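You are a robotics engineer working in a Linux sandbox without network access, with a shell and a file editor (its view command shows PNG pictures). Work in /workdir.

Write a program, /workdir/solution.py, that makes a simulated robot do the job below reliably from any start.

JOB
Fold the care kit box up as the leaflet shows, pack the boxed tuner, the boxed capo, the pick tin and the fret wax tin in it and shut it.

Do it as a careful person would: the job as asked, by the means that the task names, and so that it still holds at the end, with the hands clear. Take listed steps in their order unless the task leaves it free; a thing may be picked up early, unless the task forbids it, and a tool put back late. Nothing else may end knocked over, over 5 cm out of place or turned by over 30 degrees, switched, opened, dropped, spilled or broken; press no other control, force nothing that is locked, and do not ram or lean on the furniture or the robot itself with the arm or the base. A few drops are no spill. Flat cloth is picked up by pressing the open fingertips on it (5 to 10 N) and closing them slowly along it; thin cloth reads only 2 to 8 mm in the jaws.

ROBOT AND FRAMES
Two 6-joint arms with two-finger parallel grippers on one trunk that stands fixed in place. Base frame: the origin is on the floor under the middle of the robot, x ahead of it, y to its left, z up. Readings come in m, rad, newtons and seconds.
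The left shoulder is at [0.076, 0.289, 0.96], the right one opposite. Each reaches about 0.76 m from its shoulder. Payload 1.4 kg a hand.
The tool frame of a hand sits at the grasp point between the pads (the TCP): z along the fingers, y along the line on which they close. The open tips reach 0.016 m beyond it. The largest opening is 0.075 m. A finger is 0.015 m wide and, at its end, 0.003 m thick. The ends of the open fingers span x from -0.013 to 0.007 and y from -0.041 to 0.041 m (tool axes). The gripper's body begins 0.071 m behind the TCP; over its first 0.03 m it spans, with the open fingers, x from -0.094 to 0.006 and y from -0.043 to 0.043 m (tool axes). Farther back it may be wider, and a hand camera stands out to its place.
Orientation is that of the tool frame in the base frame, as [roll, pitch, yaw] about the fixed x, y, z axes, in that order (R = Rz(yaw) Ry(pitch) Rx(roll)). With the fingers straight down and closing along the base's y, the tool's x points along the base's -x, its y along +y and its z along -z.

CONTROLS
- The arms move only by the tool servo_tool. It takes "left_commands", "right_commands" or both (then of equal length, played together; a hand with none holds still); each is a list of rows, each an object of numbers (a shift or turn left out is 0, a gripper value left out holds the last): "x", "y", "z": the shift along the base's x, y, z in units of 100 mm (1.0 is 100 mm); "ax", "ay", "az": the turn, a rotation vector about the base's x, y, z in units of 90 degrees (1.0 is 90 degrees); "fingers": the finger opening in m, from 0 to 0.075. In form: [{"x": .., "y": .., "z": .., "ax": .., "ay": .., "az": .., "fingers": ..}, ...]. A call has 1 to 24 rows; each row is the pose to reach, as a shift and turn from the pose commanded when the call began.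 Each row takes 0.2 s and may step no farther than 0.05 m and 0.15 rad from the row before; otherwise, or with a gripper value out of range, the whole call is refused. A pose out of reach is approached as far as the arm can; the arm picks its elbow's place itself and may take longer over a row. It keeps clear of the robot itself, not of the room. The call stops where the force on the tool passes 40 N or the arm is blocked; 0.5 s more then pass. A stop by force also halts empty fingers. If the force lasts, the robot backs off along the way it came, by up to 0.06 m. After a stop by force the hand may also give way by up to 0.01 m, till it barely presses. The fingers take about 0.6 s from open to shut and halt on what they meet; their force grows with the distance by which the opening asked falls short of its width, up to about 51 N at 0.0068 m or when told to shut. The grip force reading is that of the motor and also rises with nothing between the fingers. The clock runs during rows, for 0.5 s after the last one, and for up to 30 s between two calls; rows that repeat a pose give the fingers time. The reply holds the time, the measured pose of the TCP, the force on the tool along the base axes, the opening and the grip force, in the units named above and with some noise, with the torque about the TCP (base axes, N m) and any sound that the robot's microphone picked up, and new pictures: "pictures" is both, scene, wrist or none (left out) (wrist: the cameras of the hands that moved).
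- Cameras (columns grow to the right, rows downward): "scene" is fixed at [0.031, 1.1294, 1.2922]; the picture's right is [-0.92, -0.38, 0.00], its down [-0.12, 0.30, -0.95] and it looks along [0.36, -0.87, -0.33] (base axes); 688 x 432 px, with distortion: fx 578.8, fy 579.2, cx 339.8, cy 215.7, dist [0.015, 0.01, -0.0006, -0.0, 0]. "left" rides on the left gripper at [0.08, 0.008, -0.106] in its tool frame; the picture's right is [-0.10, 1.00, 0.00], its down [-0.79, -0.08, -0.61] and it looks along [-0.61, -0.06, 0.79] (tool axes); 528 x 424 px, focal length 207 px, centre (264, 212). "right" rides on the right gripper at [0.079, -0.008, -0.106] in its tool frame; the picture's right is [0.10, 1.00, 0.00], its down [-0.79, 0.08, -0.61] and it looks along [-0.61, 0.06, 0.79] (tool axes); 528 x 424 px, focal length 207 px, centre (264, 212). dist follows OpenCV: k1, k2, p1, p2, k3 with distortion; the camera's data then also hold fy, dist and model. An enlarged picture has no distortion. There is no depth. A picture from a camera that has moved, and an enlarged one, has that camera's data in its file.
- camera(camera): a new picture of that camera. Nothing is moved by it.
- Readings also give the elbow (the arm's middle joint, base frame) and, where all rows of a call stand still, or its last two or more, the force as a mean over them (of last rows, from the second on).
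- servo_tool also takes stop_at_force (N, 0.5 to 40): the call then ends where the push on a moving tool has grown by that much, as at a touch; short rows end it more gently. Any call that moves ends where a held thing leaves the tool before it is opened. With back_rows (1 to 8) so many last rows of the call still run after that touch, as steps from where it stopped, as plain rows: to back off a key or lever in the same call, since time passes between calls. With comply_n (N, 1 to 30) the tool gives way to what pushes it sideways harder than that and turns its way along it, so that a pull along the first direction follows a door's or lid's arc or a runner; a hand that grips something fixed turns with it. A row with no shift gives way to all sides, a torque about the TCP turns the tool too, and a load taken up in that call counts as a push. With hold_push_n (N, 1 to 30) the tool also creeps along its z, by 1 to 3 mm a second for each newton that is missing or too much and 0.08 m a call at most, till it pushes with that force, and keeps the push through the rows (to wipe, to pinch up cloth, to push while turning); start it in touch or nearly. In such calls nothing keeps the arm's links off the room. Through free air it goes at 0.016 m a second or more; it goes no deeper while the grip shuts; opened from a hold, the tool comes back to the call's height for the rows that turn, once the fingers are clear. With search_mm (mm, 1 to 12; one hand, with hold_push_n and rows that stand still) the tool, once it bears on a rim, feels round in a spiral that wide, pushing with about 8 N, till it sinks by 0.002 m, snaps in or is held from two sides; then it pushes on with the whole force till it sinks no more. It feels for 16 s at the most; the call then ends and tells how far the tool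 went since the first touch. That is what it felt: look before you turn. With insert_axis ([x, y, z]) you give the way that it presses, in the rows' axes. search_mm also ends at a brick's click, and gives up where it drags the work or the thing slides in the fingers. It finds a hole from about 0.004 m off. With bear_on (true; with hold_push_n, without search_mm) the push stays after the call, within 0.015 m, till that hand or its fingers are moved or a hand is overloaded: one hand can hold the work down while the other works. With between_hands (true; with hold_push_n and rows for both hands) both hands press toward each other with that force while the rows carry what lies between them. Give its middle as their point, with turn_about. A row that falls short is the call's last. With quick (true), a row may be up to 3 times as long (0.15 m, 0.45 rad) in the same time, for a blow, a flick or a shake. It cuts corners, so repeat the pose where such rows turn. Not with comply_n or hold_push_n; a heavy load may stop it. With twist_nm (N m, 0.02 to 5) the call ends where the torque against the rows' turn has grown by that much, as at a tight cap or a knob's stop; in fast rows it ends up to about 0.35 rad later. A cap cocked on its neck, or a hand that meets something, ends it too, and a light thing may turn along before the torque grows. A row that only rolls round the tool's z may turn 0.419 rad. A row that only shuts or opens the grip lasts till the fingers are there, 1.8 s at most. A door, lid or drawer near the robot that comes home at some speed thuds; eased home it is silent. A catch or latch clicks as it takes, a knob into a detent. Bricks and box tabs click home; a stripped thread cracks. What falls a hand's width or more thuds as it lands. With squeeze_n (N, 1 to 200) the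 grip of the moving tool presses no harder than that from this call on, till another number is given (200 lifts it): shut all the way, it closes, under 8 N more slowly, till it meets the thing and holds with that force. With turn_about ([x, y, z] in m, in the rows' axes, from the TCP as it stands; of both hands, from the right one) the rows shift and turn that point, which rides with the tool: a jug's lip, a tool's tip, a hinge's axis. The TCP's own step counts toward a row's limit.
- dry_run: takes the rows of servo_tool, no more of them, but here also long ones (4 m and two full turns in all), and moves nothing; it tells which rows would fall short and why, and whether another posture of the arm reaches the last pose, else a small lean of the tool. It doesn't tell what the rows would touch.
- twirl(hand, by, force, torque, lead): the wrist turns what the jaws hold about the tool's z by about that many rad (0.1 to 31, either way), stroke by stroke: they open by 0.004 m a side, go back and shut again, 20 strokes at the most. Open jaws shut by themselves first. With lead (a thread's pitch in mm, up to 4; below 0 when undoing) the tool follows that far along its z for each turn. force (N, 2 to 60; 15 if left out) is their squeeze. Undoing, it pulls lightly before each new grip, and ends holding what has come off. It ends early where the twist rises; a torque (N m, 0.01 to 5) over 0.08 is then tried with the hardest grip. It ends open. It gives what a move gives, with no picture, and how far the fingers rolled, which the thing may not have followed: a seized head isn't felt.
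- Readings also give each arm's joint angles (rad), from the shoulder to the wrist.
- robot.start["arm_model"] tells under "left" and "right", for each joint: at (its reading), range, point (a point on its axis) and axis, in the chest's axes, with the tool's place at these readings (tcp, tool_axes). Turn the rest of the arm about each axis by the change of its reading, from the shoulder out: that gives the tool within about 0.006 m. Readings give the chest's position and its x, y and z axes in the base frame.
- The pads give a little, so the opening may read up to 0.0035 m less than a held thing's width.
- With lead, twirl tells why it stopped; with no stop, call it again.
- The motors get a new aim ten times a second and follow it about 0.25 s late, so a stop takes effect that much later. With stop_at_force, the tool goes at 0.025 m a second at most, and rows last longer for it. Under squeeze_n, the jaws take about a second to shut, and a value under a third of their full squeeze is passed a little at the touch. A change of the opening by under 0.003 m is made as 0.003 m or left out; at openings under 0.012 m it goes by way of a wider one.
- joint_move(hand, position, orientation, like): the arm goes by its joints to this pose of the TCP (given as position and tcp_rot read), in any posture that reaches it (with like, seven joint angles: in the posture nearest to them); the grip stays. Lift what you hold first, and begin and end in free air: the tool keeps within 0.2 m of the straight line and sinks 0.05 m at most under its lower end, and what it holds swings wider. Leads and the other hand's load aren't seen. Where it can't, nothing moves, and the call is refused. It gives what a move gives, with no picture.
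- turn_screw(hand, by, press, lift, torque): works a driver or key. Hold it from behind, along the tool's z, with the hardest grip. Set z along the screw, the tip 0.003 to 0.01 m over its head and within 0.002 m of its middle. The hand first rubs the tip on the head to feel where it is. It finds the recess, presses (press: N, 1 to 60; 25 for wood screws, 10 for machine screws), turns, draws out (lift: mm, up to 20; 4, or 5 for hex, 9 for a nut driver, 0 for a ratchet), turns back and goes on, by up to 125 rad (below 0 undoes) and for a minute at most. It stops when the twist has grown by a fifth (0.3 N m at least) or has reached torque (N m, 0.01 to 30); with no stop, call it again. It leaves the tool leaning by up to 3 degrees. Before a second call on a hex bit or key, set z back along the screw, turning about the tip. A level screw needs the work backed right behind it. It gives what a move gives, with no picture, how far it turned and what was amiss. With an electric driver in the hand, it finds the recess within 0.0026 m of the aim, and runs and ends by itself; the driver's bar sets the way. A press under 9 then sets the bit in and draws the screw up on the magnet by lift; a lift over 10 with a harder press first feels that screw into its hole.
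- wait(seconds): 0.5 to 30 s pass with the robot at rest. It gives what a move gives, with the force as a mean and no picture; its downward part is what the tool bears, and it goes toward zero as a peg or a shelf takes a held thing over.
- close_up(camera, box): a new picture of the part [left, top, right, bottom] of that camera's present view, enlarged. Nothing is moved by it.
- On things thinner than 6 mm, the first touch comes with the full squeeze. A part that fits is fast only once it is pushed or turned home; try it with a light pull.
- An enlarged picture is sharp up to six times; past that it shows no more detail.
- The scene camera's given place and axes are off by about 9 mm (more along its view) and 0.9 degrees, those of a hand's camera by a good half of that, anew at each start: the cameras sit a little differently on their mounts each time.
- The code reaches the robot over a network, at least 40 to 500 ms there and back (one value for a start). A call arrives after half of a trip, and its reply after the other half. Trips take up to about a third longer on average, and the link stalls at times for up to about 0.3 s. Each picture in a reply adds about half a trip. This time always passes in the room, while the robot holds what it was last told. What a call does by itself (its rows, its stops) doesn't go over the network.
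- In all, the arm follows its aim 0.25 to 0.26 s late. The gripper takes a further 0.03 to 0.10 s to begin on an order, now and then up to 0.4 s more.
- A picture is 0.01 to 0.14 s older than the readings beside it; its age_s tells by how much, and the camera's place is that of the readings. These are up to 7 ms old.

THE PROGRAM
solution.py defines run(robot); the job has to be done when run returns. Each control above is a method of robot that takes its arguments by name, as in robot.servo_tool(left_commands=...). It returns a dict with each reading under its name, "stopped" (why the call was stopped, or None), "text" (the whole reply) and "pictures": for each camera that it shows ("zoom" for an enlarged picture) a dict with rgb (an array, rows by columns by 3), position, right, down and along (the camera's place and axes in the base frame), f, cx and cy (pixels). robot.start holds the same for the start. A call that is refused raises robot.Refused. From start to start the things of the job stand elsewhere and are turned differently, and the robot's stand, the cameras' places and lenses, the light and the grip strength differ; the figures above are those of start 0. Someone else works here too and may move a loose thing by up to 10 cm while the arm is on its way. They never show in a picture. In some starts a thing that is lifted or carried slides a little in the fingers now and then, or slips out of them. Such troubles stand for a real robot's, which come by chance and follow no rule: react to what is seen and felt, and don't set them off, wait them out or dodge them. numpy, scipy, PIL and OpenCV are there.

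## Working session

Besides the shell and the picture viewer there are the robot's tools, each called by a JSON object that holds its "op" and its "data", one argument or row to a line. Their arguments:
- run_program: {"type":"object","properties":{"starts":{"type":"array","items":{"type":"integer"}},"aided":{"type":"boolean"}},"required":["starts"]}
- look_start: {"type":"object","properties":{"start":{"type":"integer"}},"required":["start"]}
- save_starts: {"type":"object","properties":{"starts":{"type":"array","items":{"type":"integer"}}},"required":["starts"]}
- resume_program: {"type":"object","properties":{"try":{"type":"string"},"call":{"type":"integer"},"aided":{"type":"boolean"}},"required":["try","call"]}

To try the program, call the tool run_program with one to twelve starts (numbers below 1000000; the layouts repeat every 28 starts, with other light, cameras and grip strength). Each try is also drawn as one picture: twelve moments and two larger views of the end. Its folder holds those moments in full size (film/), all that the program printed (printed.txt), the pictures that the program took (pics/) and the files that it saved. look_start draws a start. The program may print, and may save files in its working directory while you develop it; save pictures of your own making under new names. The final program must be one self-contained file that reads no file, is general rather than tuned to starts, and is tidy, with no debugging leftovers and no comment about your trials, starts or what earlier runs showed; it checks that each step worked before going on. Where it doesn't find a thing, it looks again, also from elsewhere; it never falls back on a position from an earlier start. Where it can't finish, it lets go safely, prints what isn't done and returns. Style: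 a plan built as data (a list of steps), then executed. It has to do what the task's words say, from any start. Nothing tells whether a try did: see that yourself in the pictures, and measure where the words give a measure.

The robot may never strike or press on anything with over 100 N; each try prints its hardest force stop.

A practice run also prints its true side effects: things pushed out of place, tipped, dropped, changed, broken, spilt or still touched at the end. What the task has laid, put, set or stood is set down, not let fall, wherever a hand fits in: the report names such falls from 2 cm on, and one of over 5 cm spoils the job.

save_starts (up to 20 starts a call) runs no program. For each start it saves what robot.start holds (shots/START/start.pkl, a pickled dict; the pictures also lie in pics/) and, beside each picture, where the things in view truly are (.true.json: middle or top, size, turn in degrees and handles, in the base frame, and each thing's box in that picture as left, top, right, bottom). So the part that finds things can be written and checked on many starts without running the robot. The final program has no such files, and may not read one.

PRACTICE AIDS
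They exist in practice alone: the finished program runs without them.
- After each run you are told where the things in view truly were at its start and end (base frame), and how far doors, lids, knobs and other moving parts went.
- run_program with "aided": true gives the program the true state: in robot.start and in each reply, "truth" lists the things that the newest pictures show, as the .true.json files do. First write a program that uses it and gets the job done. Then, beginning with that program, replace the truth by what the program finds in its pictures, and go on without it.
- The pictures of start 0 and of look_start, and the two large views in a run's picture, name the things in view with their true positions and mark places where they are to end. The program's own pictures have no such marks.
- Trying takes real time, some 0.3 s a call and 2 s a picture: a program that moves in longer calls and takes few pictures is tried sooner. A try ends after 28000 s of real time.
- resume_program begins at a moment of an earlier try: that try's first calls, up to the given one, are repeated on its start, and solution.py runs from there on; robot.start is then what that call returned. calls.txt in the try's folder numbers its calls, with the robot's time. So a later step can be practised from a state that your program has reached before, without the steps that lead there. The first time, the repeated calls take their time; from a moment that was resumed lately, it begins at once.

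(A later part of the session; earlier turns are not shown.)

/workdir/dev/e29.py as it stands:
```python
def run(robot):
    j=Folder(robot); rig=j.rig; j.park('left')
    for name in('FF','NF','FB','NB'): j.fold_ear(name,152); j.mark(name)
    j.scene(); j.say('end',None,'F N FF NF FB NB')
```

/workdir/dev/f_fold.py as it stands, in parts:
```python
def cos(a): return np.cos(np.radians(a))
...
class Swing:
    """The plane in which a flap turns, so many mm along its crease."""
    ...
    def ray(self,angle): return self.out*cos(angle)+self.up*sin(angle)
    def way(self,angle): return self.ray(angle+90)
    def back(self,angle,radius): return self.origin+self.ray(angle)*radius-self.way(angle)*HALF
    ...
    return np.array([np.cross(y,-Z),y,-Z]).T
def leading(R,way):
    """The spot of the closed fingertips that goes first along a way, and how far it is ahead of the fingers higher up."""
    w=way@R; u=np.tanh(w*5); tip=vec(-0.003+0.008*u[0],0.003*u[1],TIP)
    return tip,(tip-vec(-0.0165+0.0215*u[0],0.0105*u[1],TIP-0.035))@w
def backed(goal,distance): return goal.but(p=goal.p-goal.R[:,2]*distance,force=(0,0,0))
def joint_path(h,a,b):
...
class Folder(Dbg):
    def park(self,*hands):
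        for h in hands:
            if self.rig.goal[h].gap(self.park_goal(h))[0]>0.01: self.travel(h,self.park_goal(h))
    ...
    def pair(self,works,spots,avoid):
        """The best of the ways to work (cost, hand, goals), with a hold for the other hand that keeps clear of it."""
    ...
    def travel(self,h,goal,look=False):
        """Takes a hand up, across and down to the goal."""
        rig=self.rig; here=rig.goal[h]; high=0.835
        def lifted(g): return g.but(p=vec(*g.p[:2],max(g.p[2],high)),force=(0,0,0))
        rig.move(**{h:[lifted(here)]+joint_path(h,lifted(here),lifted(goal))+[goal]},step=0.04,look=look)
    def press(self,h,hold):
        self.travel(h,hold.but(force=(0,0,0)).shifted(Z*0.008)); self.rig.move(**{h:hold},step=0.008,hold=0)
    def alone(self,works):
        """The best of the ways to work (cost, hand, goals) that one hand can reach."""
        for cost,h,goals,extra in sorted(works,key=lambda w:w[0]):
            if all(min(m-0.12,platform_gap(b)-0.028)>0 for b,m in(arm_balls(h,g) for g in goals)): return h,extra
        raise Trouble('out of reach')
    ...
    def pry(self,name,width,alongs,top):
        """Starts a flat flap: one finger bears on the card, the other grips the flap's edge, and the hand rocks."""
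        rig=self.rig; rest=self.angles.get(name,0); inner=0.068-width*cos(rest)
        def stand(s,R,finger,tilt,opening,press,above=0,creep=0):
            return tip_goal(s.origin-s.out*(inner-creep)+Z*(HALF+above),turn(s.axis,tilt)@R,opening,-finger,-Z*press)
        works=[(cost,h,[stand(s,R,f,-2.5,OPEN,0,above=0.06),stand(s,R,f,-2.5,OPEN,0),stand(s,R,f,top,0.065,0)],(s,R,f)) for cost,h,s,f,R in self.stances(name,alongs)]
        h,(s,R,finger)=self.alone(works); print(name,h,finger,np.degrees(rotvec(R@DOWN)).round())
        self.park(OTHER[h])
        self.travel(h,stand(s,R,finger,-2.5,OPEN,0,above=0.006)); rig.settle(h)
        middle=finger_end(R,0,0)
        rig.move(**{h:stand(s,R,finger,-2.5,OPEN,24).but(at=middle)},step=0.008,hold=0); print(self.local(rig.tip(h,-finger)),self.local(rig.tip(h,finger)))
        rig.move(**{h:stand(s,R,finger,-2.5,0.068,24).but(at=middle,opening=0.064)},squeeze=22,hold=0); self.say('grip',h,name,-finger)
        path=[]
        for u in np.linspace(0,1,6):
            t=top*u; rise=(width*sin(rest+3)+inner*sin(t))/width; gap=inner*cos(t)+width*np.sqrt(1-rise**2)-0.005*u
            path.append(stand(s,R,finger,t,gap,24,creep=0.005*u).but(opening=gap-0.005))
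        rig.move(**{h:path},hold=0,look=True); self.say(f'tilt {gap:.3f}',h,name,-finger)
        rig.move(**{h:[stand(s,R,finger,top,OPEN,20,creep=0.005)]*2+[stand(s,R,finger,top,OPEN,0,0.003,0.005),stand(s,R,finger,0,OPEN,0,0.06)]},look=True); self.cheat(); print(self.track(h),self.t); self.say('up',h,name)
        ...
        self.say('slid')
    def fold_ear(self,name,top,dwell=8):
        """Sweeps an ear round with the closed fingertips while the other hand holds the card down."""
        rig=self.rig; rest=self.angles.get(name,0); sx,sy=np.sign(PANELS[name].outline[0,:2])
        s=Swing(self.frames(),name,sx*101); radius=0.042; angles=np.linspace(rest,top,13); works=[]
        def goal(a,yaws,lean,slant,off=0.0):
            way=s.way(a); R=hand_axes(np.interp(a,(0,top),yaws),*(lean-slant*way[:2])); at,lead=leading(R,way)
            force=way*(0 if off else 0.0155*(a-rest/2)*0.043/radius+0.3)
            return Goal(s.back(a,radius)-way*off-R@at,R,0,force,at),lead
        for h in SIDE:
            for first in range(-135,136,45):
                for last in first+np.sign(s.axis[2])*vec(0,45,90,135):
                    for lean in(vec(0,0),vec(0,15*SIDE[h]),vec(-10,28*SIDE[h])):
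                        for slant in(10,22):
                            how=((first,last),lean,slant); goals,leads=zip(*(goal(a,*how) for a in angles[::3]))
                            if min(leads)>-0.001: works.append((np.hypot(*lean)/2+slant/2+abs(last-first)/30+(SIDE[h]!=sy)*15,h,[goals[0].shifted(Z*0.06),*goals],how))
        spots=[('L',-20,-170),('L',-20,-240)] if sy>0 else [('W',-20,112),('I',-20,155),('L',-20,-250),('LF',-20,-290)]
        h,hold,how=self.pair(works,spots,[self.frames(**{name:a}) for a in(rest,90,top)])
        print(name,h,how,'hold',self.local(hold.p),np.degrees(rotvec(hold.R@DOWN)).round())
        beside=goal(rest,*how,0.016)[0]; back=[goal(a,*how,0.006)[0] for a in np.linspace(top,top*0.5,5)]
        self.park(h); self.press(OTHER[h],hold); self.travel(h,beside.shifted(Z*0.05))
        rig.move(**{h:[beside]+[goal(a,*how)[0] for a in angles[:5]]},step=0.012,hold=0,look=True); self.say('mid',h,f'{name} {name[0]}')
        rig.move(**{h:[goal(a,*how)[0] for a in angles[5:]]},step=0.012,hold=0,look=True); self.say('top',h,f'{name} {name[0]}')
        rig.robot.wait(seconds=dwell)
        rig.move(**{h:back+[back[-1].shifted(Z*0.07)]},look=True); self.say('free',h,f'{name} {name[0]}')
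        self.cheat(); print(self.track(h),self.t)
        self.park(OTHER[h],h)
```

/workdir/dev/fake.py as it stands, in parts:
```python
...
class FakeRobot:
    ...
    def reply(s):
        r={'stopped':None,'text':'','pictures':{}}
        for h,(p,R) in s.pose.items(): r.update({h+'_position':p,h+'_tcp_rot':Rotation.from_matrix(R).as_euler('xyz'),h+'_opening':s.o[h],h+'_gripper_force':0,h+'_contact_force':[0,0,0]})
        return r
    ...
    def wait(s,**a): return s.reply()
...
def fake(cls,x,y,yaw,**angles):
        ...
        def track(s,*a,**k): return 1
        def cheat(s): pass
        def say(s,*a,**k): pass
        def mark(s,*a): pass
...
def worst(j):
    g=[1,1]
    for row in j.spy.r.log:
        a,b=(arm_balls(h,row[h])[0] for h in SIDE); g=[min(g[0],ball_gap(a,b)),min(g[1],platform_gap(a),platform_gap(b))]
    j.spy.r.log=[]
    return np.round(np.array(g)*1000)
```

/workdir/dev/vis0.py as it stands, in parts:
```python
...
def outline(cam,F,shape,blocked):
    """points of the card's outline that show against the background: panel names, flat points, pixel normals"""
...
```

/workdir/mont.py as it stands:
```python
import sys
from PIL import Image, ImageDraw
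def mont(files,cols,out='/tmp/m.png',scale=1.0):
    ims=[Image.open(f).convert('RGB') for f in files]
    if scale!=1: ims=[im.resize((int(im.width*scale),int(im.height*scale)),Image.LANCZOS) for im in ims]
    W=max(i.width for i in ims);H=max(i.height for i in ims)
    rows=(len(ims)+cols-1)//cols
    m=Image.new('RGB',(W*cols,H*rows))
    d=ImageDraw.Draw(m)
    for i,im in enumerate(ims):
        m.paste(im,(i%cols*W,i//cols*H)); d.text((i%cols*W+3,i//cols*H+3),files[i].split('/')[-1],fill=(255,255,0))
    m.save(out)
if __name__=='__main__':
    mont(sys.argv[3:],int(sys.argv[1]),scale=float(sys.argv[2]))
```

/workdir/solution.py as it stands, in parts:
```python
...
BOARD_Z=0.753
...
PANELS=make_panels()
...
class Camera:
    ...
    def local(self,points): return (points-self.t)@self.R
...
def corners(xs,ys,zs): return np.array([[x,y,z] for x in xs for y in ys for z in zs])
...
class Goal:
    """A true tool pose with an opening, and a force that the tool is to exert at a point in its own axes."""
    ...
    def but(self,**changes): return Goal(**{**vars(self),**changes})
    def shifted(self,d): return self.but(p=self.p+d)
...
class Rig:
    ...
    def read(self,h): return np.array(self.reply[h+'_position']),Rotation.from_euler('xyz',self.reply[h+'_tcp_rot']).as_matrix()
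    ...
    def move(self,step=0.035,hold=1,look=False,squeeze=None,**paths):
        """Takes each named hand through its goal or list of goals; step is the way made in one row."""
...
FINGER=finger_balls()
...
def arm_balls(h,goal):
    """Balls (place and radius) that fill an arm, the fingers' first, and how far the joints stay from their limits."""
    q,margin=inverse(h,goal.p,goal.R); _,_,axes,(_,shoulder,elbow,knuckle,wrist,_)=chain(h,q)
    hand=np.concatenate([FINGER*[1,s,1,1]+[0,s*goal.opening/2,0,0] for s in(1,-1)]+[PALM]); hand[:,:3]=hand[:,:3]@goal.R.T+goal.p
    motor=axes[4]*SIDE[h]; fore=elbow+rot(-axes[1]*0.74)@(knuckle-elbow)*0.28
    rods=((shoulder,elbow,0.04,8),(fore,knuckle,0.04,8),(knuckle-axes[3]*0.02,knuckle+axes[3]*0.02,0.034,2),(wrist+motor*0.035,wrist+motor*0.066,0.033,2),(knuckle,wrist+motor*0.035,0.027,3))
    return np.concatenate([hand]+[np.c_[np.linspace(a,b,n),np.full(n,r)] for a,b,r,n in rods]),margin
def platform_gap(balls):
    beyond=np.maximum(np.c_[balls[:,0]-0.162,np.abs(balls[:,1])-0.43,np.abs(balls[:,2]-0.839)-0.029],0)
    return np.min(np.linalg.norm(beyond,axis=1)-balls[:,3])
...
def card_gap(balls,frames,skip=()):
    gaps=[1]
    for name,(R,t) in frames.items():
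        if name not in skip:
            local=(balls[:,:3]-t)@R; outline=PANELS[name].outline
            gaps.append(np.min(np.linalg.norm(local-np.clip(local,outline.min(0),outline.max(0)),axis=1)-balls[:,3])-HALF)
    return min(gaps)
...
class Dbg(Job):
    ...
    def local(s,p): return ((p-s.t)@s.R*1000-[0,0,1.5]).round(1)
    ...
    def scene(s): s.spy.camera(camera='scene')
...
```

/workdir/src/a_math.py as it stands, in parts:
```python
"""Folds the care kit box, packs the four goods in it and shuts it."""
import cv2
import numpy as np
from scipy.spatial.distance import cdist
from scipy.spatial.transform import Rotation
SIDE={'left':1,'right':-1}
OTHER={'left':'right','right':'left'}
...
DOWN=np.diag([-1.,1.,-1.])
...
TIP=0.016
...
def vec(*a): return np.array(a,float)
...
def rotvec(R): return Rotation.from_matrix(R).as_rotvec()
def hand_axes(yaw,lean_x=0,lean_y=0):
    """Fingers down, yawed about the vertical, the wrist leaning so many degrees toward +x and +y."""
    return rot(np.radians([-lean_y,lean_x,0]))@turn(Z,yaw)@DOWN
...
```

```bash
cd /workdir && python3 - <<'P'
s=open('dev/f_fold.py').read()
i=s.index("    def fold_ear")
s=s[:i]+'''    def sweeps(self,name,contacts,hands):
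        """Ways for a fingertip to push a panel through the contacts, as works for pair or alone."""
        works=[]
        for price,h in hands:
            for opening,finger in((0,0),(0.034,1),(0.034,-1)):
                found=search_axes(h,lambda k,R:contacts[k].usable(h,name,R,opening,finger),len(contacts))
                if found:
                    goals=[c.goal(R,opening,finger) for c,R in zip(contacts,found[1])]
                    works.append((price+found[0],h,[goals[0].shifted(Z*0.06),*goals],(found[1],opening,finger)))
        return works
    def fold_ear(self,name,top,dwell=8):
        """Sweeps an ear round with a fingertip while the other hand holds the card down."""
        rig=self.rig; rest=self.angles.get(name,0); sx,sy=np.sign(PANELS[name].outline[0,:2]); radius=0.042
        def contact(a,off=0.0):
            frames=self.frames(**{name:a,name[0]:np.interp(a,(60,130),(88,78))}); s=Swing(frames,name,sx*104)
            return Contact(s.back(a,radius)-s.way(a)*off,s.way(a),0 if off else EAR*(a-rest)*0.5/radius+0.5,frames)
        keys=np.linspace(rest,top,6)
        works=self.sweeps(name,[contact(a) for a in keys],[((SIDE[h]!=sy)*10,h) for h in SIDE])
        spots=[('L',-20,-170),('L',-20,-240)] if sy>0 else [('W',-20,112),('I',-20,155),('L',-20,-250),('LF',-20,-290)]
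        h,hold,(axes,*how)=self.pair(works,spots,[self.frames(**{name:a}) for a in(rest,90,top)])
        print(name,h,how,[np.degrees(rotvec(R@DOWN)).round().astype(int).tolist() for R in axes],'hold',self.local(hold.p),np.degrees(rotvec(hold.R@DOWN)).round())
        between=Slerp(keys,Rotation.from_matrix(axes))
        def goal(a,off=0.0): return contact(a,off).goal(between(a).as_matrix(),*how)
        path=[goal(a) for a in np.linspace(rest,top,16)]; back=[goal(a,0.006) for a in np.linspace(top,top*0.5,5)]
        self.park(h); self.press(OTHER[h],hold); self.travel(h,goal(rest,0.012).shifted(Z*0.05))
        rig.move(**{h:[goal(rest,0.012)]+path[:5]},step=0.012,hold=2,look=True); self.say('mid',h,f'{name} {name[0]}',how[1])
        rig.move(**{h:path[5:11]},step=0.012,hold=2); self.say('mid',h,f'{name} {name[0]}',how[1])
        rig.move(**{h:path[11:]},step=0.012,hold=0,look=True); self.say('top',h,f'{name} {name[0]}',how[1])
        rig.robot.wait(seconds=dwell)
        rig.move(**{h:back+[back[-1].shifted(Z*0.07)]},look=True); self.say('free',h,f'{name} {name[0]}')
        self.cheat(); print(self.track(h),self.t)
        self.park(OTHER[h],h)
'''
s=s.replace("hold=2); self.say('mid'","hold=2,look=True); self.say('mid'")
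i=s.index("def leading("); j=s.index("def backed(")
s=s[:i]+'''EAR=0.003
class Contact:
    """A spot on the card that a fingertip pushes one way with some force, and the card's shape at that moment."""
    def __init__(self,point,way,push,frames): self.point,self.way,self.push,self.frames=point,way,push,frames
    def leading(self,R,opening,finger,up=0.0):
        """The spot of the finger, so far above its end, that goes first; finger 0 stands for the closed pair."""
        u=np.tanh(5*self.way@R); back,thick=0.011+0.77*up,0.003+0.21*up
        y=finger*(opening+thick)/2+u[1]*thick*(1-abs(finger)/2)
        return vec((0.005-back)/2+u[0]*(0.005+back)/2,y,TIP-up)
    def goal(self,R,opening,finger):
        at=self.leading(R,opening,finger)
        return Goal(self.point-R@at,R,opening,self.way*self.push,at)
    def usable(self,h,name,R,opening,finger):
        """Whether the fingertip, and nothing else of the arm, would touch the card."""
        if (self.leading(R,opening,finger)-self.leading(R,opening,finger,0.03))@(self.way@R)<-0.0015: return False
        balls,margin=arm_balls(h,self.goal(R,opening,finger)); n=len(FINGER)
        idle=np.delete(balls,np.arange(n*(finger<0),n*(1+(finger<=0))),0)
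        return margin>0.12 and platform_gap(balls)>0.028 and card_gap(balls,self.frames,[name])>0.003 and card_gap(idle,{name:self.frames[name]})>0.005
def search_axes(h,usable,stages):
    """The hand's axes at each stage of a stroke, with the least leaning and turning, and their cost."""
    grid=corners(np.arange(-135,136,22.5),(-30,-20,-10,0,10,20),SIDE[h]*vec(-10,0,10,20,30,40))
    axes=np.array([hand_axes(*g) for g in grid]); lean=np.hypot(grid[:,1],grid[:,2])/2/stages
    turns=np.degrees(np.arccos(np.clip((np.einsum('aij,bij->ab',axes,axes)-1)/2,-1,1)))
    queue=sorted((cost,(i,)) for i,cost in enumerate(lean)); seen=set()
    while queue:
        cost,route=heapq.heappop(queue); k,i=len(route)-1,route[-1]
        if (k,i) in seen: continue
        seen.add((k,i))
        if not usable(k,axes[i]): continue
        if k==stages-1: return cost,axes[list(route)]
        for j in np.flatnonzero(turns[i]<33):
            if (k+1,j) not in seen: heapq.heappush(queue,(cost+lean[j]+turns[i,j]**2/400,route+(j,)))
    return None
'''+s[j:]
open('dev/f_fold.py','w').write(s)
s=open('src/a_math.py').read()
s=s.replace("import cv2","import heapq\nimport cv2").replace("import Rotation","import Rotation,Slerp")
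open('src/a_math.py','w').write(s)
P
sed -i 's/152/135/' dev/e29.py; ./mk e29 040 N
cat > /tmp/t.py <<'P'
exec(open('solution.py').read()); exec(open('dev/fake.py').read())
for box in((.40,.03,0),(.41,.23,-10),(.39,-.05,5),(.41,.12,0)):
    j=fake(Folder,*box,F=79,N=77); print(box)
    for name in('FF','NF','FB','NB'):
        t=time.time()
        try: j.fold_ear(name,135); j.angles[name]=80; print('  ',round(time.time()-t,1),worst(j))
        except Trouble as e: print(name,e)
P
python3 /tmp/t.py | grep -v '^1 \['
```

```text
(0.4, 0.03, 0)
FF left [0.034, -1] [[0, 0, 68], [0, 0, 68], [0, 0, 68], [-9, 6, 67], [-9, 6, 67], [0, 0, 68]] hold [ -21.4 -168.6   16. ] [  0.   0. -45.]
   0.9 [85. 52.]
NF left [0.034, 1] [[-8, 8, 90], [0, 0, 68], [0, 0, 68], [0, 0, 68], [0, 0, 68], [0, 0, 68]] hold [ -22. -170.   16.] [0. 0. 0.]
   1.1 [87. 52.]
FB right [0.034, 1] [[0, 0, -68], [0, 0, -68], [0, 0, -68], [9, 6, -67], [9, 6, -67], [0, 0, -68]] hold [-21.4 110.6  16. ] [ 0.  0. 45.]
   0.8 [41. 52.]
NB right [0.034, -1] [[12, -18, -67], [0, 0, -68], [0, 0, -68], [0, 0, -68], [0, 0, -68], [0, 0, -68]] hold [-22. 112.  16.] [0. 0. 0.]
   0.9 [37. 45.]
(0.41, 0.23, -10)
FF left [0.034, 1] [[0, 0, -68], [0, 0, -68], [0, 0, -45], [0, 0, -22], [0, 0, 0], [-10, -10, 0]] hold [ -21.4 -168.6   16. ] [  0.   0. -55.]
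   0.6 [96. 52.]
NF left [0.034, 1] [[0, 0, 90], [0, 0, 90], [0, 0, 90], [0, 0, 90], [0, 0, 90], [0, 0, 90]] hold [ -21.4 -168.6   16. ] [  0.   0. -55.]
   0.7 [58. 52.]
FB right [0, 0] [[38, 16, -43], [19, 8, -45], [13, -6, -45], [13, -6, -45], [17, -15, -44], [27, -11, -44]] hold [-21.4 110.6  16. ] [ 0.  0. 35.]
   1.3 [44. 52.]
NB right [0.034, 1] [[-3, -16, 112], [5, -12, 135], [5, -12, 135], [10, -24, 133], [15, -35, 131], [26, -30, 131]] hold [-22. 112.  16.] [  0.   0. -10.]
   1.2 [70. 46.]
(0.39, -0.05, 5)
FF left [0.034, -1] [[0, 0, 68], [0, 0, 68], [0, 0, 68], [-9, 6, 67], [-9, 6, 67], [0, 0, 68]] hold [ -21.4 -168.6   16. ] [  0.   0. -40.]
   0.8 [81. 52.]
NF left [0.034, -1] [[0, 0, -112], [0, 0, -112], [-5, -12, -135], [-10, -24, -133], [-15, -35, -131], [-26, -30, -131]] hold [ -20. -168.   16.] [  0.   0. -85.]
   1.0 [63. 51.]
FB right [0.034, 1] [[0, 0, -68], [0, 0, -68], [0, 0, -68], [0, 0, -68], [6, -9, -67], [0, 0, -68]] hold [-21.4 153.6  16. ] [ 0.  0. 50.]
   0.8 [62. 52.]
NB right [0.034, -1] [[0, 0, -90], [0, 0, -90], [0, 0, -90], [0, 0, -90], [0, 0, -68], [0, 0, -68]] hold [-22. 112.  16.] [0. 0. 5.]
   1.0 [41. 52.]
(0.41, 0.12, 0)
FF left [0.034, -1] [[0, 0, 90], [0, 0, 90], [0, 0, 90], [0, 0, 90], [0, 0, 90], [0, 0, 90]] hold [ -21.4 -168.6   16. ] [  0.   0. -45.]
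   0.7 [64. 52.]
NF left [0.034, 1] [[0, 0, 90], [0, 0, 90], [0, 0, 90], [0, 0, 90], [0, 0, 90], [0, 0, 90]] hold [ -21.4 -168.6   16. ] [  0.   0. -45.]
   0.9 [45. 52.]
FB right [0.034, -1] [[28, -12, 44], [18, -14, 22], [10, -10, 0], [10, -10, 0], [10, -10, 0], [10, -20, 0]] hold [-21.4 110.6  16. ] [ 0.  0. 45.]
   1.1 [37. 52.]
NB right [0.034, -1] [[38, 0, -65], [15, -3, -67], [0, 0, -68], [0, 0, -68], [0, 0, -68], [9, 6, -67]] hold [-22. 112.  16.] [0. 0. 0.]
   1.2 [54. 52.]resume 040_start10 call 67
```

{"op": "resume_program", "data": {
  "try": "040_start10",
  "call": 67,
  "aided": true
}}

```text
start 10: the program ran to its end; ended at 311 s after 42 calls; force stops 0; side effects: none; picture: runs/042_start10/film.png
truly, at the start (base frame, m): care kit box middle [0.423, 0.015, 0.754], turned -178.0 degrees; boxed tuner middle [0.451, 0.339, 0.764], turned 111.0 degrees; care kit box inside top [0.423, 0.014, 0.756], turned -178.0 degrees; boxed capo middle [0.307, 0.292, 0.762], turned -53.0 degrees; pick tin middle [0.38, -0.401, 0.761], turned 11.0 degrees; fret wax tin middle [0.298, -0.387, 0.762], turned -26.0 degrees; care kit box right front ear middle [0.309, 0.114, 0.754], turned to -0.0 degrees (shut 90.0, open 0.0); care kit box right lid wing middle [0.329, -0.187, 0.754], turned to 0.0 degrees (shut 90.0, open 0.0); care kit box lid middle [0.429, -0.181, 0.754], turned to 0.0 degrees (shut 90.0, open 0.0); care kit box right back ear middle [0.316, -0.088, 0.754], turned to 0.0 degrees (shut 90.0, open 0.0); care kit box wall top middle [0.419, 0.143, 0.754], turned to -0.0 degrees (shut 90.0, open 0.0); care kit box inner wall middle [0.418, 0.17, 0.754], turned to 0.0 degrees (shut 90.0, open 0.0); care kit box front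 wall middle [0.42, 0.116, 0.754], turned to -0.0 degrees (shut 90.0, open 0.0); care kit box back wall middle [0.426, -0.085, 0.754], turned to -0.0 degrees (shut 90.0, open 0.0); care kit box lid flap middle [0.432, -0.272, 0.754], turned to 0.0 degrees (shut 90.0, open 0.0); care kit box right side middle [0.313, 0.012, 0.754], turned to 0.0 degrees (shut 90.0, open 0.0)
truly, at the end (base frame, m): care kit box middle [0.4, 0.036, 0.755], turned -180.0 degrees; boxed tuner middle [0.451, 0.339, 0.764], turned 111.0 degrees; care kit box inside top [0.4, 0.034, 0.756], turned -180.0 degrees; boxed capo middle [0.307, 0.292, 0.762], turned -53.0 degrees; pick tin middle [0.379, -0.401, 0.761], turned 11.0 degrees; fret wax tin middle [0.298, -0.387, 0.762], turned -26.0 degrees; care kit box lid flap middle [0.4, -0.251, 0.755], turned to 0.1 degrees (shut 90.0, open 0.0); red plug middle [0.275, 0.613, 0.747], turned 13.0 degrees; care kit box inner wall middle [0.4, 0.191, 0.755], turned to 0.1 degrees (shut 90.0, open 0.0); care kit box wall top middle [0.4, 0.164, 0.755], turned to 1.2 degrees (shut 90.0, open 0.0); care kit box right lid wing middle [0.3, -0.163, 0.755], turned to 0.3 degrees (shut 90.0, open 0.0); care kit box lid middle [0.4, -0.16, 0.754], turned to 0.1 degrees (shut 90.0, open 0.0); care kit box front wall middle [0.4, 0.137, 0.754], turned to 0.0 degrees (shut 90.0, open 0.0); care kit box right front ear middle [0.33, 0.111, 0.788], turned to 87.1 degrees (shut 90.0, open 0.0); care kit box left front ear middle [0.497, 0.139, 0.776], turned to -1.3 degrees (shut 90.0, open 0.0); care kit box left lid wing middle [0.5, -0.163, 0.755], turned to 0.2 degrees (shut 90.0, open 0.0)
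truly, parts that move: care kit box right front ear turns from 90 (shut) to 0 (open) degrees: -0 at the start, -0 to 147.7 on the way, 87.1 at the end; care kit box right lid wing turns from 90 (shut) to 0 (open) degrees: 0 at the start, 0 to 0.3 on the way, 0.3 at the end; care kit box lid turns from 90 (shut) to 0 (open) degrees: 0 at the start, 0 to 0.3 on the way, 0.1 at the end; care kit box right back ear turns from 90 (shut) to 0 (open) degrees: 0 at the start, 0 to 146.6 on the way, 86.8 at the end; care kit box wall top turns from 90 (shut) to 0 (open) degrees: -0 at the start, -0 to 1.2 on the way, 1.2 at the end; care kit box inner wall turns from 90 (shut) to 0 (open) degrees: 0 at the start, 0 to 0.1 on the way, 0.1 at the end; care kit box front wall turns from 90 (shut) to 0 (open) degrees: -0 at the start, -0.1 to 0.1 on the way, 0 at the end; care kit box back wall turns from 90 (shut) to 0 (open) degrees: -0 at the start, -0.5 to -0 on the way, -0.1 at the end
FF left [0.034, -1] [[0, 0, 90], [0, 0, 90], [0, 0, 90], [0, 0, 90], [-8, 8, 90], [-8, 8, 90]] hold [ -22.  -170.    16.2] [0. 0. 1.]
72 mid: tip[ 56.6 115.8  13.5] F[ 4 -1 -2] o33 g0 FF=-1 F=? box(401,33,0)
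73 mid: tip[42.8 77.8 21.2] F[ 4 -1 -2] o33 g0 FF=-1 F=66 box(401,33,0)
74 top: tip[67.9 47.3 27.4] F[-4  3  1] o33 g0 FF=-1 F=66 box(401,33,0)
76 free: tip[ 35.1 103.6  85.9] F[ 1 -1 -2] o33 g0 FF=-1 F=? box(401,33,0)
0.651685393258427 [0.3911 0.0372 0.7545]
NF left [0.034, 1] [[-8, 8, 90], [0, 0, 68], [0, 0, 68], [0, 0, 68], [0, 0, 68], [0, 0, 68]] hold [ -22.  -170.    15.6] [ 0.  0. -0.]
82 mid: tip[-60.1 111.1  17.7] F[-5  2  0] o34 g0 NF=35 N=88 box(401,32,0)
83 mid: tip[-42.8  76.7  22.3] F[-4  2  1] o34 g0 NF=96 N=82 box(401,32,0)
84 top: tip[-62.2  46.6  23.9] F[2 0 1] o34 g0 NF=147 N=67 box(401,32,0)
86 free: tip[-33.1  97.   85.7] F[ 0 -1 -2] o34 g0 NF=87 N=? box(400,32,0)
0.43617021276595747 [0.3895 0.0372 0.7545]
FB right [0.034, 1] [[0, 0, -68], [0, 0, -68], [0, 0, -68], [9, 6, -67], [9, 6, -67], [0, 0, -68]] hold [-22.  112.   16.1] [ 0.  0. -1.]
92 mid: tip[  59.4 -115.5   14.2] F[ 5  1 -2] o34 g0 FB=-1 F=? box(400,34,0)
93 mid: tip[ 47.3 -80.8  19.4] F[ 2  1 -2] o34 g0 FB=-1 F=66 box(400,34,0)
94 top: tip[ 77.1 -37.4  31.3] F[-4 -3  0] o34 g0 FB=-1 F=66 box(400,34,0)
96 free: tip[  39.9 -112.4   83.3] F[ 1  1 -3] o34 g0 FB=-1 F=? box(400,34,0)
0.7043478260869566 [0.3874 0.038  0.7545]
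NB right [0.034, -1] [[12, -18, -67], [0, 0, -68], [0, 0, -68], [0, 0, -68], [0, 0, -68], [0, 0, -68]] hold [-22.  112.   15.9] [0. 0. 1.]
102 mid: tip[ -56.2 -112.3   17.7] F[-5 -2  0] o34 g0 NB=36 N=86 box(400,36,0)
103 mid: tip[-40.7 -73.6  23.6] F[-3 -3  1] o34 g0 NB=98 N=79 box(400,36,0)
104 top: tip[-60.4 -44.6  25.4] F[-3 -2  1] o34 g0 NB=146 N=66 box(400,36,0)
106 free: tip[-32.5 -96.4  85.2] F[ 0  0 -2] o34 g0 NB=87 N=66 box(400,36,0)
0.5544554455445545 [0.3889 0.0382 0.7545]
109 end: F=? N=? FF=-1 NF=87 FB=? NB=? box(400,36,0)
```

```bash
cd /workdir && tail -n 12 runs/040_start10/printed.txt; ls runs/042_start10/pics | grep png; python3 mont.py 3 0.7 runs/042_start10/pics/100_left.png runs/042_start10/fit_076_l.png runs/042_start10/fit_086_l.png runs/042_start10/fit_096_r.png runs/042_start10/fit_106_r.png runs/042_start10/pics/*scene.png
```

```text
53 up: tip[-103.1   36.3   58.6] F[ 2 -2  0] o74 g0 N=16 box(401,33,0)
N left -1 [  0.   0. -89.]
[-68.7  37.1  -1. ] [-143.2   36.9   -2.9]
57 grip: tip[-71.2  38.6  -1.4] F[-1 -3 24] o65 g4 N=16 box(399,33,0)
58 tilt 0.056: tip[-76.1  39.    1.3] F[ 4 -3 22] o52 g7 N=50 box(400,33,0)
0.7553191489361702 [0.3917 0.0364 0.7545]
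59 up: tip[-104.2   35.8   58.8] F[ 3 -3 -2] o75 g0 N=22 box(400,33,0)
N left -1 hold [ 47.8 -58.6  13.8] [ 40. -16.  44.]
63 mid: tip[-114.1   35.6   24.1] F[-4  1 -4] o60 g1 N=49 box(400,34,0)
64 top: tip[-60.   37.8  27.1] F[-5  3  5] o60 g1 N=130 box(401,34,0)
66 free: tip[-91.4  36.   71.2] F[ 1  0 -3] o60 g0 N=77 box(401,35,0)
0.9848484848484849 [0.3907 0.0382 0.7545]
100_left.png
101_left.png
103_left.png
106_left.png
113_left.png
114_left.png
116_left.png
118_left.png
126_right.png
127_right.png
128_right.png
131_right.png
138_right.png
139_right.png
140_right.png
143_right.png
146_scene.png
```

View /tmp/m.png

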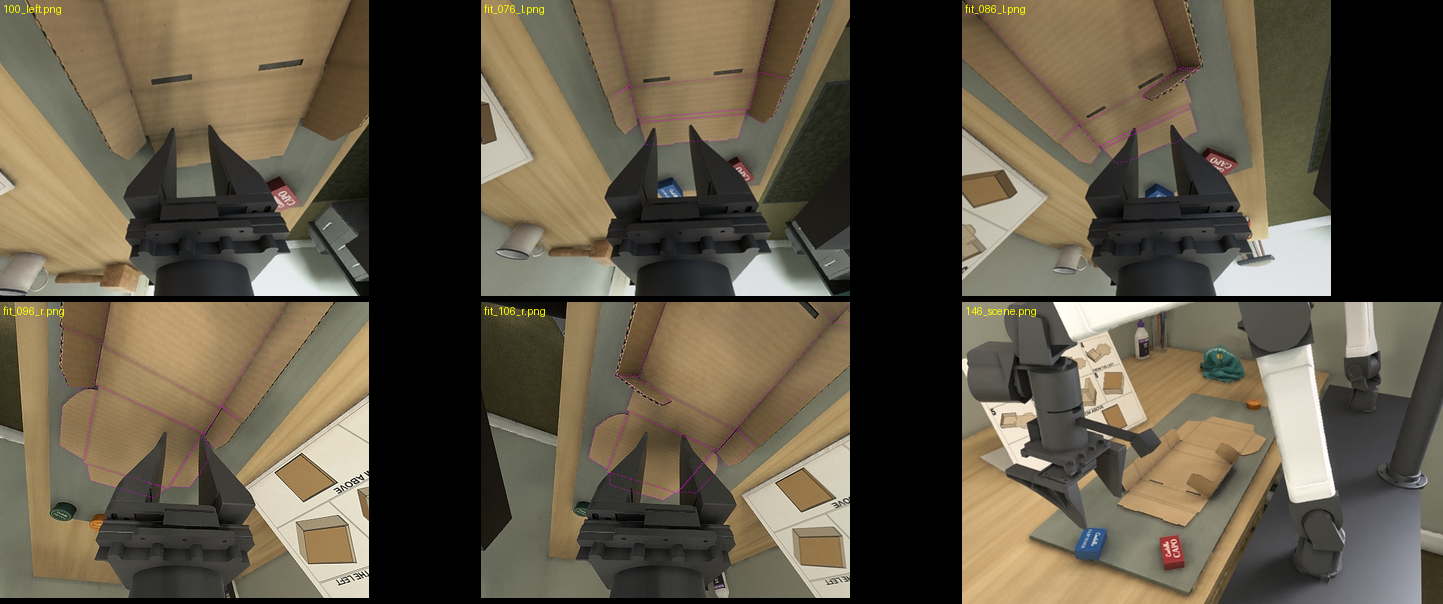

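```bash
cd /workdir && python3 - <<'P'
s=open('dev/f_fold.py').read()
s=s.replace("""        self.park(h); self.press(OTHER[h],hold); self.travel(h,goal(rest,0.012).shifted(Z*0.05))
        rig.move(**{h:[goal(rest,0.012)]+path[:5]},step=0.012,hold=2,look=True); self.say('mid',h,f'{name} {name[0]}',how[1])
        rig.move(**{h:path[5:11]},step=0.012,hold=2,look=True); self.say('mid',h,f'{name} {name[0]}',how[1])
        rig.move(**{h:path[11:]},""","""        beside=contact(rest,0.012+0.046*cos(self.angles[name[0]])).goal(axes[0],0.06*abs(how[1]),how[1])
        self.park(h); self.press(OTHER[h],hold); self.travel(h,beside.shifted(Z*0.05))
        rig.move(**{h:[beside,goal(rest,0.012)]+path},""").replace("EAR=0.003","EAR=0.002")
open('dev/f_fold.py','w').write(s)
P
./mk e29 040 N
```

```text
resume 040_start10 call 67
```

{"op": "resume_program", "data": {
  "try": "040_start10",
  "call": 67,
  "aided": true
}}

```text
start 10: the program ran to its end; ended at 304 s after 36 calls; force stops 0; side effects: none; picture: runs/043_start10/film.png
truly, at the start (base frame, m): care kit box middle [0.423, 0.015, 0.754], turned -178.0 degrees; boxed tuner middle [0.451, 0.339, 0.764], turned 111.0 degrees; care kit box inside top [0.423, 0.014, 0.756], turned -178.0 degrees; boxed capo middle [0.307, 0.292, 0.762], turned -53.0 degrees; pick tin middle [0.38, -0.401, 0.761], turned 11.0 degrees; fret wax tin middle [0.298, -0.387, 0.762], turned -26.0 degrees; care kit box right front ear middle [0.309, 0.114, 0.754], turned to -0.0 degrees (shut 90.0, open 0.0); care kit box right lid wing middle [0.329, -0.187, 0.754], turned to 0.0 degrees (shut 90.0, open 0.0); care kit box lid middle [0.429, -0.181, 0.754], turned to 0.0 degrees (shut 90.0, open 0.0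); care kit box right back ear middle [0.316, -0.088, 0.754], turned to 0.0 degrees (shut 90.0, open 0.0); care kit box wall top middle [0.419, 0.143, 0.754], turned to -0.0 degrees (shut 90.0, open 0.0); care kit box inner wall middle [0.418, 0.17, 0.754], turned to 0.0 degrees (shut 90.0, open 0.0); care kit box front wall middle [0.42, 0.116, 0.754], turned to -0.0 degrees (shut 90.0, open 0.0); care kit box back wall middle [0.426, -0.085, 0.754], turned to -0.0 degrees (shut 90.0, open 0.0); care kit box lid flap middle [0.432, -0.272, 0.754], turned to 0.0 degrees (shut 90.0, open 0.0); care kit box right side middle [0.313, 0.012, 0.754], turned to 0.0 degrees (shut 90.0, open 0.0)
truly, at the end (base frame, m): care kit box middle [0.4, 0.034, 0.755], turned 180.0 degrees; boxed tuner middle [0.451, 0.339, 0.764], turned 111.0 degrees; care kit box inside top [0.4, 0.032, 0.756], turned 180.0 degrees; boxed capo middle [0.307, 0.292, 0.762], turned -53.0 degrees; pick tin middle [0.379, -0.401, 0.761], turned 11.0 degrees; fret wax tin middle [0.298, -0.387, 0.762], turned -26.0 degrees; care kit box lid flap middle [0.4, -0.253, 0.755], turned to 0.1 degrees (shut 90.0, open 0.0); red plug middle [0.275, 0.613, 0.747], turned 13.0 degrees; care kit box inner wall middle [0.401, 0.189, 0.755], turned to 0.4 degrees (shut 90.0, open 0.0); care kit box wall top middle [0.401, 0.162, 0.755], turned to 1.3 degrees (shut 90.0, open 0.0); care kit box right lid wing middle [0.3, -0.165, 0.755], turned to 0.3 degrees (shut 90.0, open 0.0); care kit box lid middle [0.4, -0.162, 0.754], turned to 0.0 degrees (shut 90.0, open 0.0); care kit box front wall middle [0.401, 0.135, 0.755], turned to -0.0 degrees (shut 90.0, open 0.0); care kit box right front ear middle [0.333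, 0.11, 0.787], turned to 84.1 degrees (shut 90.0, open 0.0); care kit box left lid wing middle [0.5, -0.166, 0.755], turned to 0.2 degrees (shut 90.0, open 0.0); care kit box left front ear middle [0.47, 0.113, 0.788], turned to 79.2 degrees (shut 90.0, open 0.0)
truly, parts that move: care kit box right front ear turns from 90 (shut) to 0 (open) degrees: -0 at the start, -0 to 142.8 on the way, 84.1 at the end; care kit box right lid wing turns from 90 (shut) to 0 (open) degrees: 0 at the start, 0 to 0.3 on the way, 0.3 at the end; care kit box lid turns from 90 (shut) to 0 (open) degrees: 0 at the start, 0 to 0.1 on the way, 0 at the end; care kit box right back ear turns from 90 (shut) to 0 (open) degrees: 0 at the start, 0 to 140.7 on the way, 83.1 at the end; care kit box wall top turns from 90 (shut) to 0 (open) degrees: -0 at the start, -0.5 to 1.3 on the way, 1.3 at the end; care kit box inner wall turns from 90 (shut) to 0 (open) degrees: 0 at the start, 0 to 0.5 on the way, 0.4 at the end; care kit box front wall turns from 90 (shut) to 0 (open) degrees: -0 at the start, -0.2 to 0.1 on the way, -0 at the end; care kit box back wall turns from 90 (shut) to 0 (open) degrees: -0 at the start, -0.3 to -0 on the way, -0.1 at the end
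FF left [0.034, -1] [[0, 0, 90], [0, 0, 90], [0, 0, 90], [0, 0, 90], [-8, 8, 90], [-8, 8, 90]] hold [ -22.  -170.    16.2] [0. 0. 1.]
72 top: tip[63.6 51.2 24.4] F[-4  2  1] o34 g0 FF=135 F=66 box(401,33,0)
74 free: tip[ 32.4 102.   85.9] F[ 0  0 -2] o34 g0 FF=79 F=? box(401,33,0)
0.7142857142857143 [0.3924 0.0367 0.7545]
NF left [0.034, 1] [[-8, 8, 90], [0, 0, 68], [0, 0, 68], [0, 0, 68], [0, 0, 68], [0, 0, 68]] hold [ -22.  -170.    15.9] [0. 0. 0.]
81 top: tip[-58.5  47.7  23.1] F[0 1 1] o34 g0 NF=140 N=70 box(401,32,0)
83 free: tip[-33.6  95.6  84.5] F[ 0  0 -3] o34 g0 NF=84 N=? box(401,32,0)
0.4222222222222222 [0.3965 0.0392 0.7545]
FB right [0.034, 1] [[0, 0, -68], [0, 0, -68], [0, 0, -68], [0, 0, -68], [6, -9, -67], [0, 0, -68]] hold [-22.  155.   16.1] [0. 0. 2.]
89 top: tip[ 74.  -43.5  27.1] F[-5 -3  1] o34 g0 FB=156 F=66 box(400,33,0)
91 free: tip[  38.7 -110.    82.9] F[ 2  1 -2] o34 g0 FB=88 F=67 box(400,33,0)
0.8583333333333333 [0.3933 0.0362 0.7545]
NB right [0.034, -1] [[12, -18, -67], [0, 0, -68], [0, 0, -68], [0, 0, -68], [0, 0, -68], [0, 0, -68]] hold [-21.4 113.4  16. ] [  0.   0. -45.]
98 top: tip[-58.  -45.5  23.8] F[-3 -4  2] o34 g0 NB=140 N=70 box(400,34,0)
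100 free: tip[-32.6 -95.   86.2] F[-1  0 -2] o34 g0 NB=83 N=70 box(400,34,0)
0.9351851851851852 [0.3923 0.0355 0.7545]
103 end: F=? N=? FF=79 NF=84 FB=? NB=? box(400,34,0)
```

```bash
cd /workdir && python3 - <<'P'
s=open('dev/f_fold.py').read()
s=s.replace("""        h,(s,R,finger)=self.alone(works);""","""        works=[w for w in works if card_gap(np.concatenate([b[b[:,2]>BOARD_Z+0.03] for b in(arm_balls(w[1],g)[0] for g in w[2])]),self.frames())>0.002]
        h,(s,R,finger)=self.alone(works);""")
s+='''    def roll_front(self):
        """Pushes the front wall up, rolls the inner wall over the ears and pinches it home."""
        rig=self.rig; h='left'
        def route(x,lean_x):
            def goal(wall,roll,lean,push,radius=0.036,gap=None):
                frames=self.frames(W=wall,T=roll/2,I=roll/2); s=Swing(frames,'I',x); R=self.axes(0,lean_x,lean); a=roll/2
                point=s.back(a,0.0454)-s.ray(a+max(0,72-wall-roll))*(0.0454-radius); point[2]=max(point[2],BOARD_Z+0.003)
                way=s.way(a+max(0,55-wall-roll)); opening=0 if gap is None else ((self.at(0,78+gap)-point)@self.R[:,1])/cos(lean)-0.003
                at=vec(-0.003,-opening/2-0.003*(roll<100),TIP)
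                return Goal(point-R@at,R,opening,way*push,at)
            rest=self.angles['T']+self.angles['I']
            rise=[goal(0,rest,30,0).shifted(self.R[:,1]*0.008)]+[goal(*k) for k in((0,rest,30,5),(5,28,30,5),(15,40,30,4),(30,46,30,3),(45,50,30,3),(65,54,30,3),(85,62,30,3),(90,78,30,4),(90,90,30,4))]
            tuck=[goal(*k) for k in((90,90,30,4,0.036,25),(90,110,20,5,0.036,18),(90,120,14,6,0.036,0),(90,140,5,7,0.036,0),(90,160,0,5,0.036,0),(90,180,0,0,0.036,0))]
            return rise,tuck
        works=[(abs(lean)+abs(x)/10,h,[a[0].shifted(Z*0.05),a[0],a[5],a[-1],b[0],b[3],b[-1]],(a,b)) for x in(0,-15) for lean in(0,-12,12) for a,b in[route(x,lean)]]
        h,hold,(rise,tuck)=self.pair(works,[('base',x,y) for y in(-20,-35) for x in(0,20,-20)],[self.frames()])
        print('hold',self.local(hold.p),np.degrees(rotvec(hold.R@DOWN)).round())
        self.travel(h,rise[0].shifted(Z*0.05)); self.press(OTHER[h],hold)
        for part in(rise[:4],rise[4:6],rise[6:8],rise[8:],tuck[:2],tuck[2:3],tuck[3:4],tuck[4:]):
            rig.move(**{h:part},step=0.01,hold=2,look=True); self.say('roll',h,'W T I F N FF NF',-1)
        rig.move(**{h:[tuck[-1].but(opening=0)]*4},squeeze=200,look=True); self.say('pinch',h,'W T I F N FF NF',-1); print(rig.reply['text'][-300:])
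        rig.robot.wait(seconds=5)
        rig.move(**{h:[tuck[-1].but(opening=0.04)]*3+[tuck[-1].but(opening=0.04).shifted(Z*0.09)]},look=True); self.say('free',h,'W T I F N FF NF',-1)
        self.cheat(); print(self.track(h),self.t)
        self.park(OTHER[h],h)
'''
open('dev/f_fold.py','w').write(s)
P
cat > dev/e30.py <<'P'
def run(robot):
    j=Folder(robot); rig=j.rig
    if j.stage=='NB': j.pry('I',0.0454,[('left',a) for a in(0,-20,20)],25); j.say('pried',None,'W T I'); j.mark('Ip')
    j.roll_front(); j.mark('front')
    j.scene(); j.say('end',None,'F N FF NF FB NB')
P
./mk e30 043 NB
cat > /tmp/t.py <<'P'
exec(open('solution.py').read()); exec(open('dev/fake.py').read())
for box in((.40,.03,0),(.41,.23,-10),(.39,-.05,5),(.41,.12,0)):
    j=fake(Folder,*box,F=67,N=67,FF=80,NF=80,FB=80,NB=80); print(box)
    try:
        j.pry('I',0.0454,[('left',a) for a in(0,-20,20)],25); j.angles.update(T=7,I=7); j.roll_front(); print(worst(j))
    except Trouble as e: print(e)
P
python3 /tmp/t.py | grep -v '^1 \['
```

```text
(0.4, 0.03, 0)
I left 1 [  0. -12.   0.]
[-34.2 118.  -14.2] [-34.2 193.  -14.7]
hold [ -1.5 -28.2  14.2] [ 30. -20.  -0.]

[46. 52.]
(0.41, 0.23, -10)
I left 1 [ -1. -12. -10.]
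[-33.7 104.7 -13.7] [-33.6 179.6 -17.9]
hold [ -1.5 -28.2  14.2] [ 28. -23. -10.]

[47. 52.]
(0.39, -0.05, 5)
I left 1 [  1. -12.   5.]
[-31.4 123.3 -16.5] [-31.4 198.3 -15.5]
hold [ -1.5 -28.2  14.2] [ 31. -19.   5.]

[47. 49.]
(0.41, 0.12, 0)
I left 1 [  0. -12.   0.]
[-34.8 113.2 -12.6] [-34.9 188.1 -14.4]
hold [ -1.5 -28.2  14.2] [ 30. -20.  -0.]

[46. 52.]resume 043_start10 call 102
```

{"op": "resume_program", "data": {
  "try": "043_start10",
  "call": 102,
  "aided": true
}}

```text
start 10: the program ran to its end; ended at 358 s after 23 calls; force stops 0; side effects: none; picture: runs/044_start10/film.png
truly, at the start (base frame, m): care kit box middle [0.423, 0.015, 0.754], turned -178.0 degrees; boxed tuner middle [0.451, 0.339, 0.764], turned 111.0 degrees; care kit box inside top [0.423, 0.014, 0.756], turned -178.0 degrees; boxed capo middle [0.307, 0.292, 0.762], turned -53.0 degrees; pick tin middle [0.38, -0.401, 0.761], turned 11.0 degrees; fret wax tin middle [0.298, -0.387, 0.762], turned -26.0 degrees; care kit box right front ear middle [0.309, 0.114, 0.754], turned to -0.0 degrees (shut 90.0, open 0.0); care kit box right lid wing middle [0.329, -0.187, 0.754], turned to 0.0 degrees (shut 90.0, open 0.0); care kit box lid middle [0.429, -0.181, 0.754], turned to 0.0 degrees (shut 90.0, open 0.0); care kit box right back ear middle [0.316, -0.088, 0.754], turned to 0.0 degrees (shut 90.0, open 0.0); care kit box wall top middle [0.419, 0.143, 0.754], turned to -0.0 degrees (shut 90.0, open 0.0); care kit box inner wall middle [0.418, 0.17, 0.754], turned to 0.0 degrees (shut 90.0, open 0.0); care kit box front wall middle [0.42, 0.116, 0.754], turned to -0.0 degrees (shut 90.0, open 0.0); care kit box back wall middle [0.426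, -0.085, 0.754], turned to -0.0 degrees (shut 90.0, open 0.0); care kit box lid flap middle [0.432, -0.272, 0.754], turned to 0.0 degrees (shut 90.0, open 0.0); care kit box right side middle [0.313, 0.012, 0.754], turned to 0.0 degrees (shut 90.0, open 0.0)
truly, at the end (base frame, m): care kit box middle [0.398, 0.033, 0.754], turned 179.0 degrees; boxed tuner middle [0.451, 0.339, 0.764], turned 111.0 degrees; care kit box inside top [0.398, 0.031, 0.756], turned 179.0 degrees; boxed capo middle [0.307, 0.292, 0.762], turned -53.0 degrees; pick tin middle [0.38, -0.401, 0.761], turned 11.0 degrees; fret wax tin middle [0.298, -0.386, 0.762], turned -26.0 degrees; care kit box lid flap middle [0.395, -0.254, 0.755], turned to 0.1 degrees (shut 90.0, open 0.0); care kit box inner wall middle [0.4, 0.188, 0.757], turned to 3.8 degrees (shut 90.0, open 0.0); care kit box wall top middle [0.4, 0.161, 0.755], turned to 1.1 degrees (shut 90.0, open 0.0); care kit box right lid wing middle [0.295, -0.165, 0.755], turned to 0.3 degrees (shut 90.0, open 0.0); care kit box lid middle [0.396, -0.163, 0.755], turned to -0.0 degrees (shut 90.0, open 0.0); care kit box right front ear middle [0.333, 0.112, 0.786], turned to 81.1 degrees (shut 90.0, open 0.0); care kit box front wall middle [0.4, 0.134, 0.755], turned to 0.1 degrees (shut 90.0, open 0.0); care kit box left lid wing middle [0.496, -0.167, 0.755], turned to 0.2 degrees (shut 90.0, open 0.0); care kit box left front ear middle [0.469, 0.111, 0.788], turned to 79.1 degrees (shut 90.0, open 0.0); teal t-shirt middle [0.608, -0.681, 0.772], its own corners (two of the hem, then the upper outer ends) [[0.529, -0.685, 0.741], [0.601, -0.677, 0.741], [0.657, -0.779, 0.741], [0.553, -0.604, 0.741]], the middle of its top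 edge [0.692, -0.703, 0.745], 20% lying open
truly, parts that move: care kit box right front ear turns from 90 (shut) to 0 (open) degrees: -0 at the start, -0 to 142.8 on the way, 81.1 at the end; care kit box right lid wing turns from 90 (shut) to 0 (open) degrees: 0 at the start, 0 to 0.3 on the way, 0.3 at the end; care kit box lid turns from 90 (shut) to 0 (open) degrees: 0 at the start, 0 to 0.1 on the way, -0 at the end; care kit box right back ear turns from 90 (shut) to 0 (open) degrees: 0 at the start, 0 to 140.7 on the way, 83 at the end; care kit box wall top turns from 90 (shut) to 0 (open) degrees: -0 at the start, -0.5 to 16.3 on the way, 1.1 at the end; care kit box inner wall turns from 90 (shut) to 0 (open) degrees: 0 at the start, 0 to 20.9 on the way, 3.8 at the end; care kit box front wall turns from 90 (shut) to 0 (open) degrees: -0 at the start, -0.2 to 0.1 on the way, 0.1 at the end; care kit box back wall turns from 90 (shut) to 0 (open) degrees: -0 at the start, -0.3 to 0.2 on the way, 0 at the end
I left 1 [ -0. -12.  -0.]
[-27.1 112.9  -3.2] [-26.7 187.3  -5.4]
106 grip: tip[-25.4 113.7  -2.4] F[-2  3 28] o66 g10 I=0 box(400,35,0)
107 tilt 0.059: tip[-25.6 116.2   0.3] F[ 2  3 25] o58 g3 I=21 box(400,35,-1)
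0.8584070796460177 [0.3891 0.038  0.7545]
108 up: tip[-20.1 146.6  58.6] F[ 4 -1  0] o74 g0 I=4 box(398,33,-1)
108 pried: W=-0 T=1 I=4 box(398,33,-1)
hold [ -1.7 -39.2  15.9] [ 15. -20.  -0.]
112 roll: tip[ -2.5 146.6  44.4] F[ 0  0 -3] o0 g0 W=0 T=1 I=4 F=67 N=73 FF=? NF=81 box(398,33,-1)
113 roll: tip[ -3.1 107.   75.1] F[ 2  1 -2] o0 g0 W=0 T=1 I=4 F=? N=73 FF=79 NF=81 box(398,34,-1)
114 roll: tip[-2.1 51.2 71.7] F[-4  2  2] o0 g0 W=0 T=1 I=? F=67 N=73 FF=79 NF=81 box(398,34,-1)
115 roll: tip[-1.4 42.8 48.5] F[1 0 2] o0 g0 W=0 T=1 I=? F=67 N=73 FF=79 NF=81 box(398,34,-1)
116 roll: tip[-2.2 47.6 32.2] F[-2  1  0] o60 g0 W=0 T=1 I=4 F=? N=73 FF=79 NF=81 box(398,34,-1)
117 roll: tip[-1.8 49.4 27. ] F[-2  2  0] o42 g0 W=0 T=1 I=4 F=? N=73 FF=79 NF=81 box(399,34,-1)
118 roll: tip[-2.7 66.3 16.8] F[-4  3  1] o29 g0 W=0 T=1 I=4 F=? N=73 FF=79 NF=81 box(399,34,-1)
119 roll: tip[-2.2 69.7 11.4] F[-4  2  1] o7 g0 W=0 T=1 I=4 F=? N=73 FF=79 NF=81 box(399,34,-1)
120 pinch: tip[-1.6 73.4 11.4] F[-2  1  2] o0 g44 W=0 T=1 I=4 F=? N=73 FF=79 NF=81 box(399,34,-1)
gripper_force: 44.4
right_joint angles: [0.691, 0.656, 0.0, 1.888, 0.171, 1.6, 0.627]
right_elbow: [0.2, -0.185, 1.1691]
left joints allow a turn about the tool's z of: [1.047, -1.571]
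chest position: [-0.0004, -0.0, 0.96]
chest axes: [[1.0, 0.0, 0.0004], [0.0, 1.0, 0.0001], [-0.0004, -0.0001, 1.0]]
122 free: tip[-1.5 53.4 98. ] F[ 0  0 -3] o40 g0 W=0 T=1 I=? F=67 N=73 FF=79 NF=81 box(399,35,-1)
0.8301886792452831 [0.3891 0.0412 0.7545]
125 end: F=? N=? FF=79 NF=81 FB=? NB=? box(398,33,-1)
```

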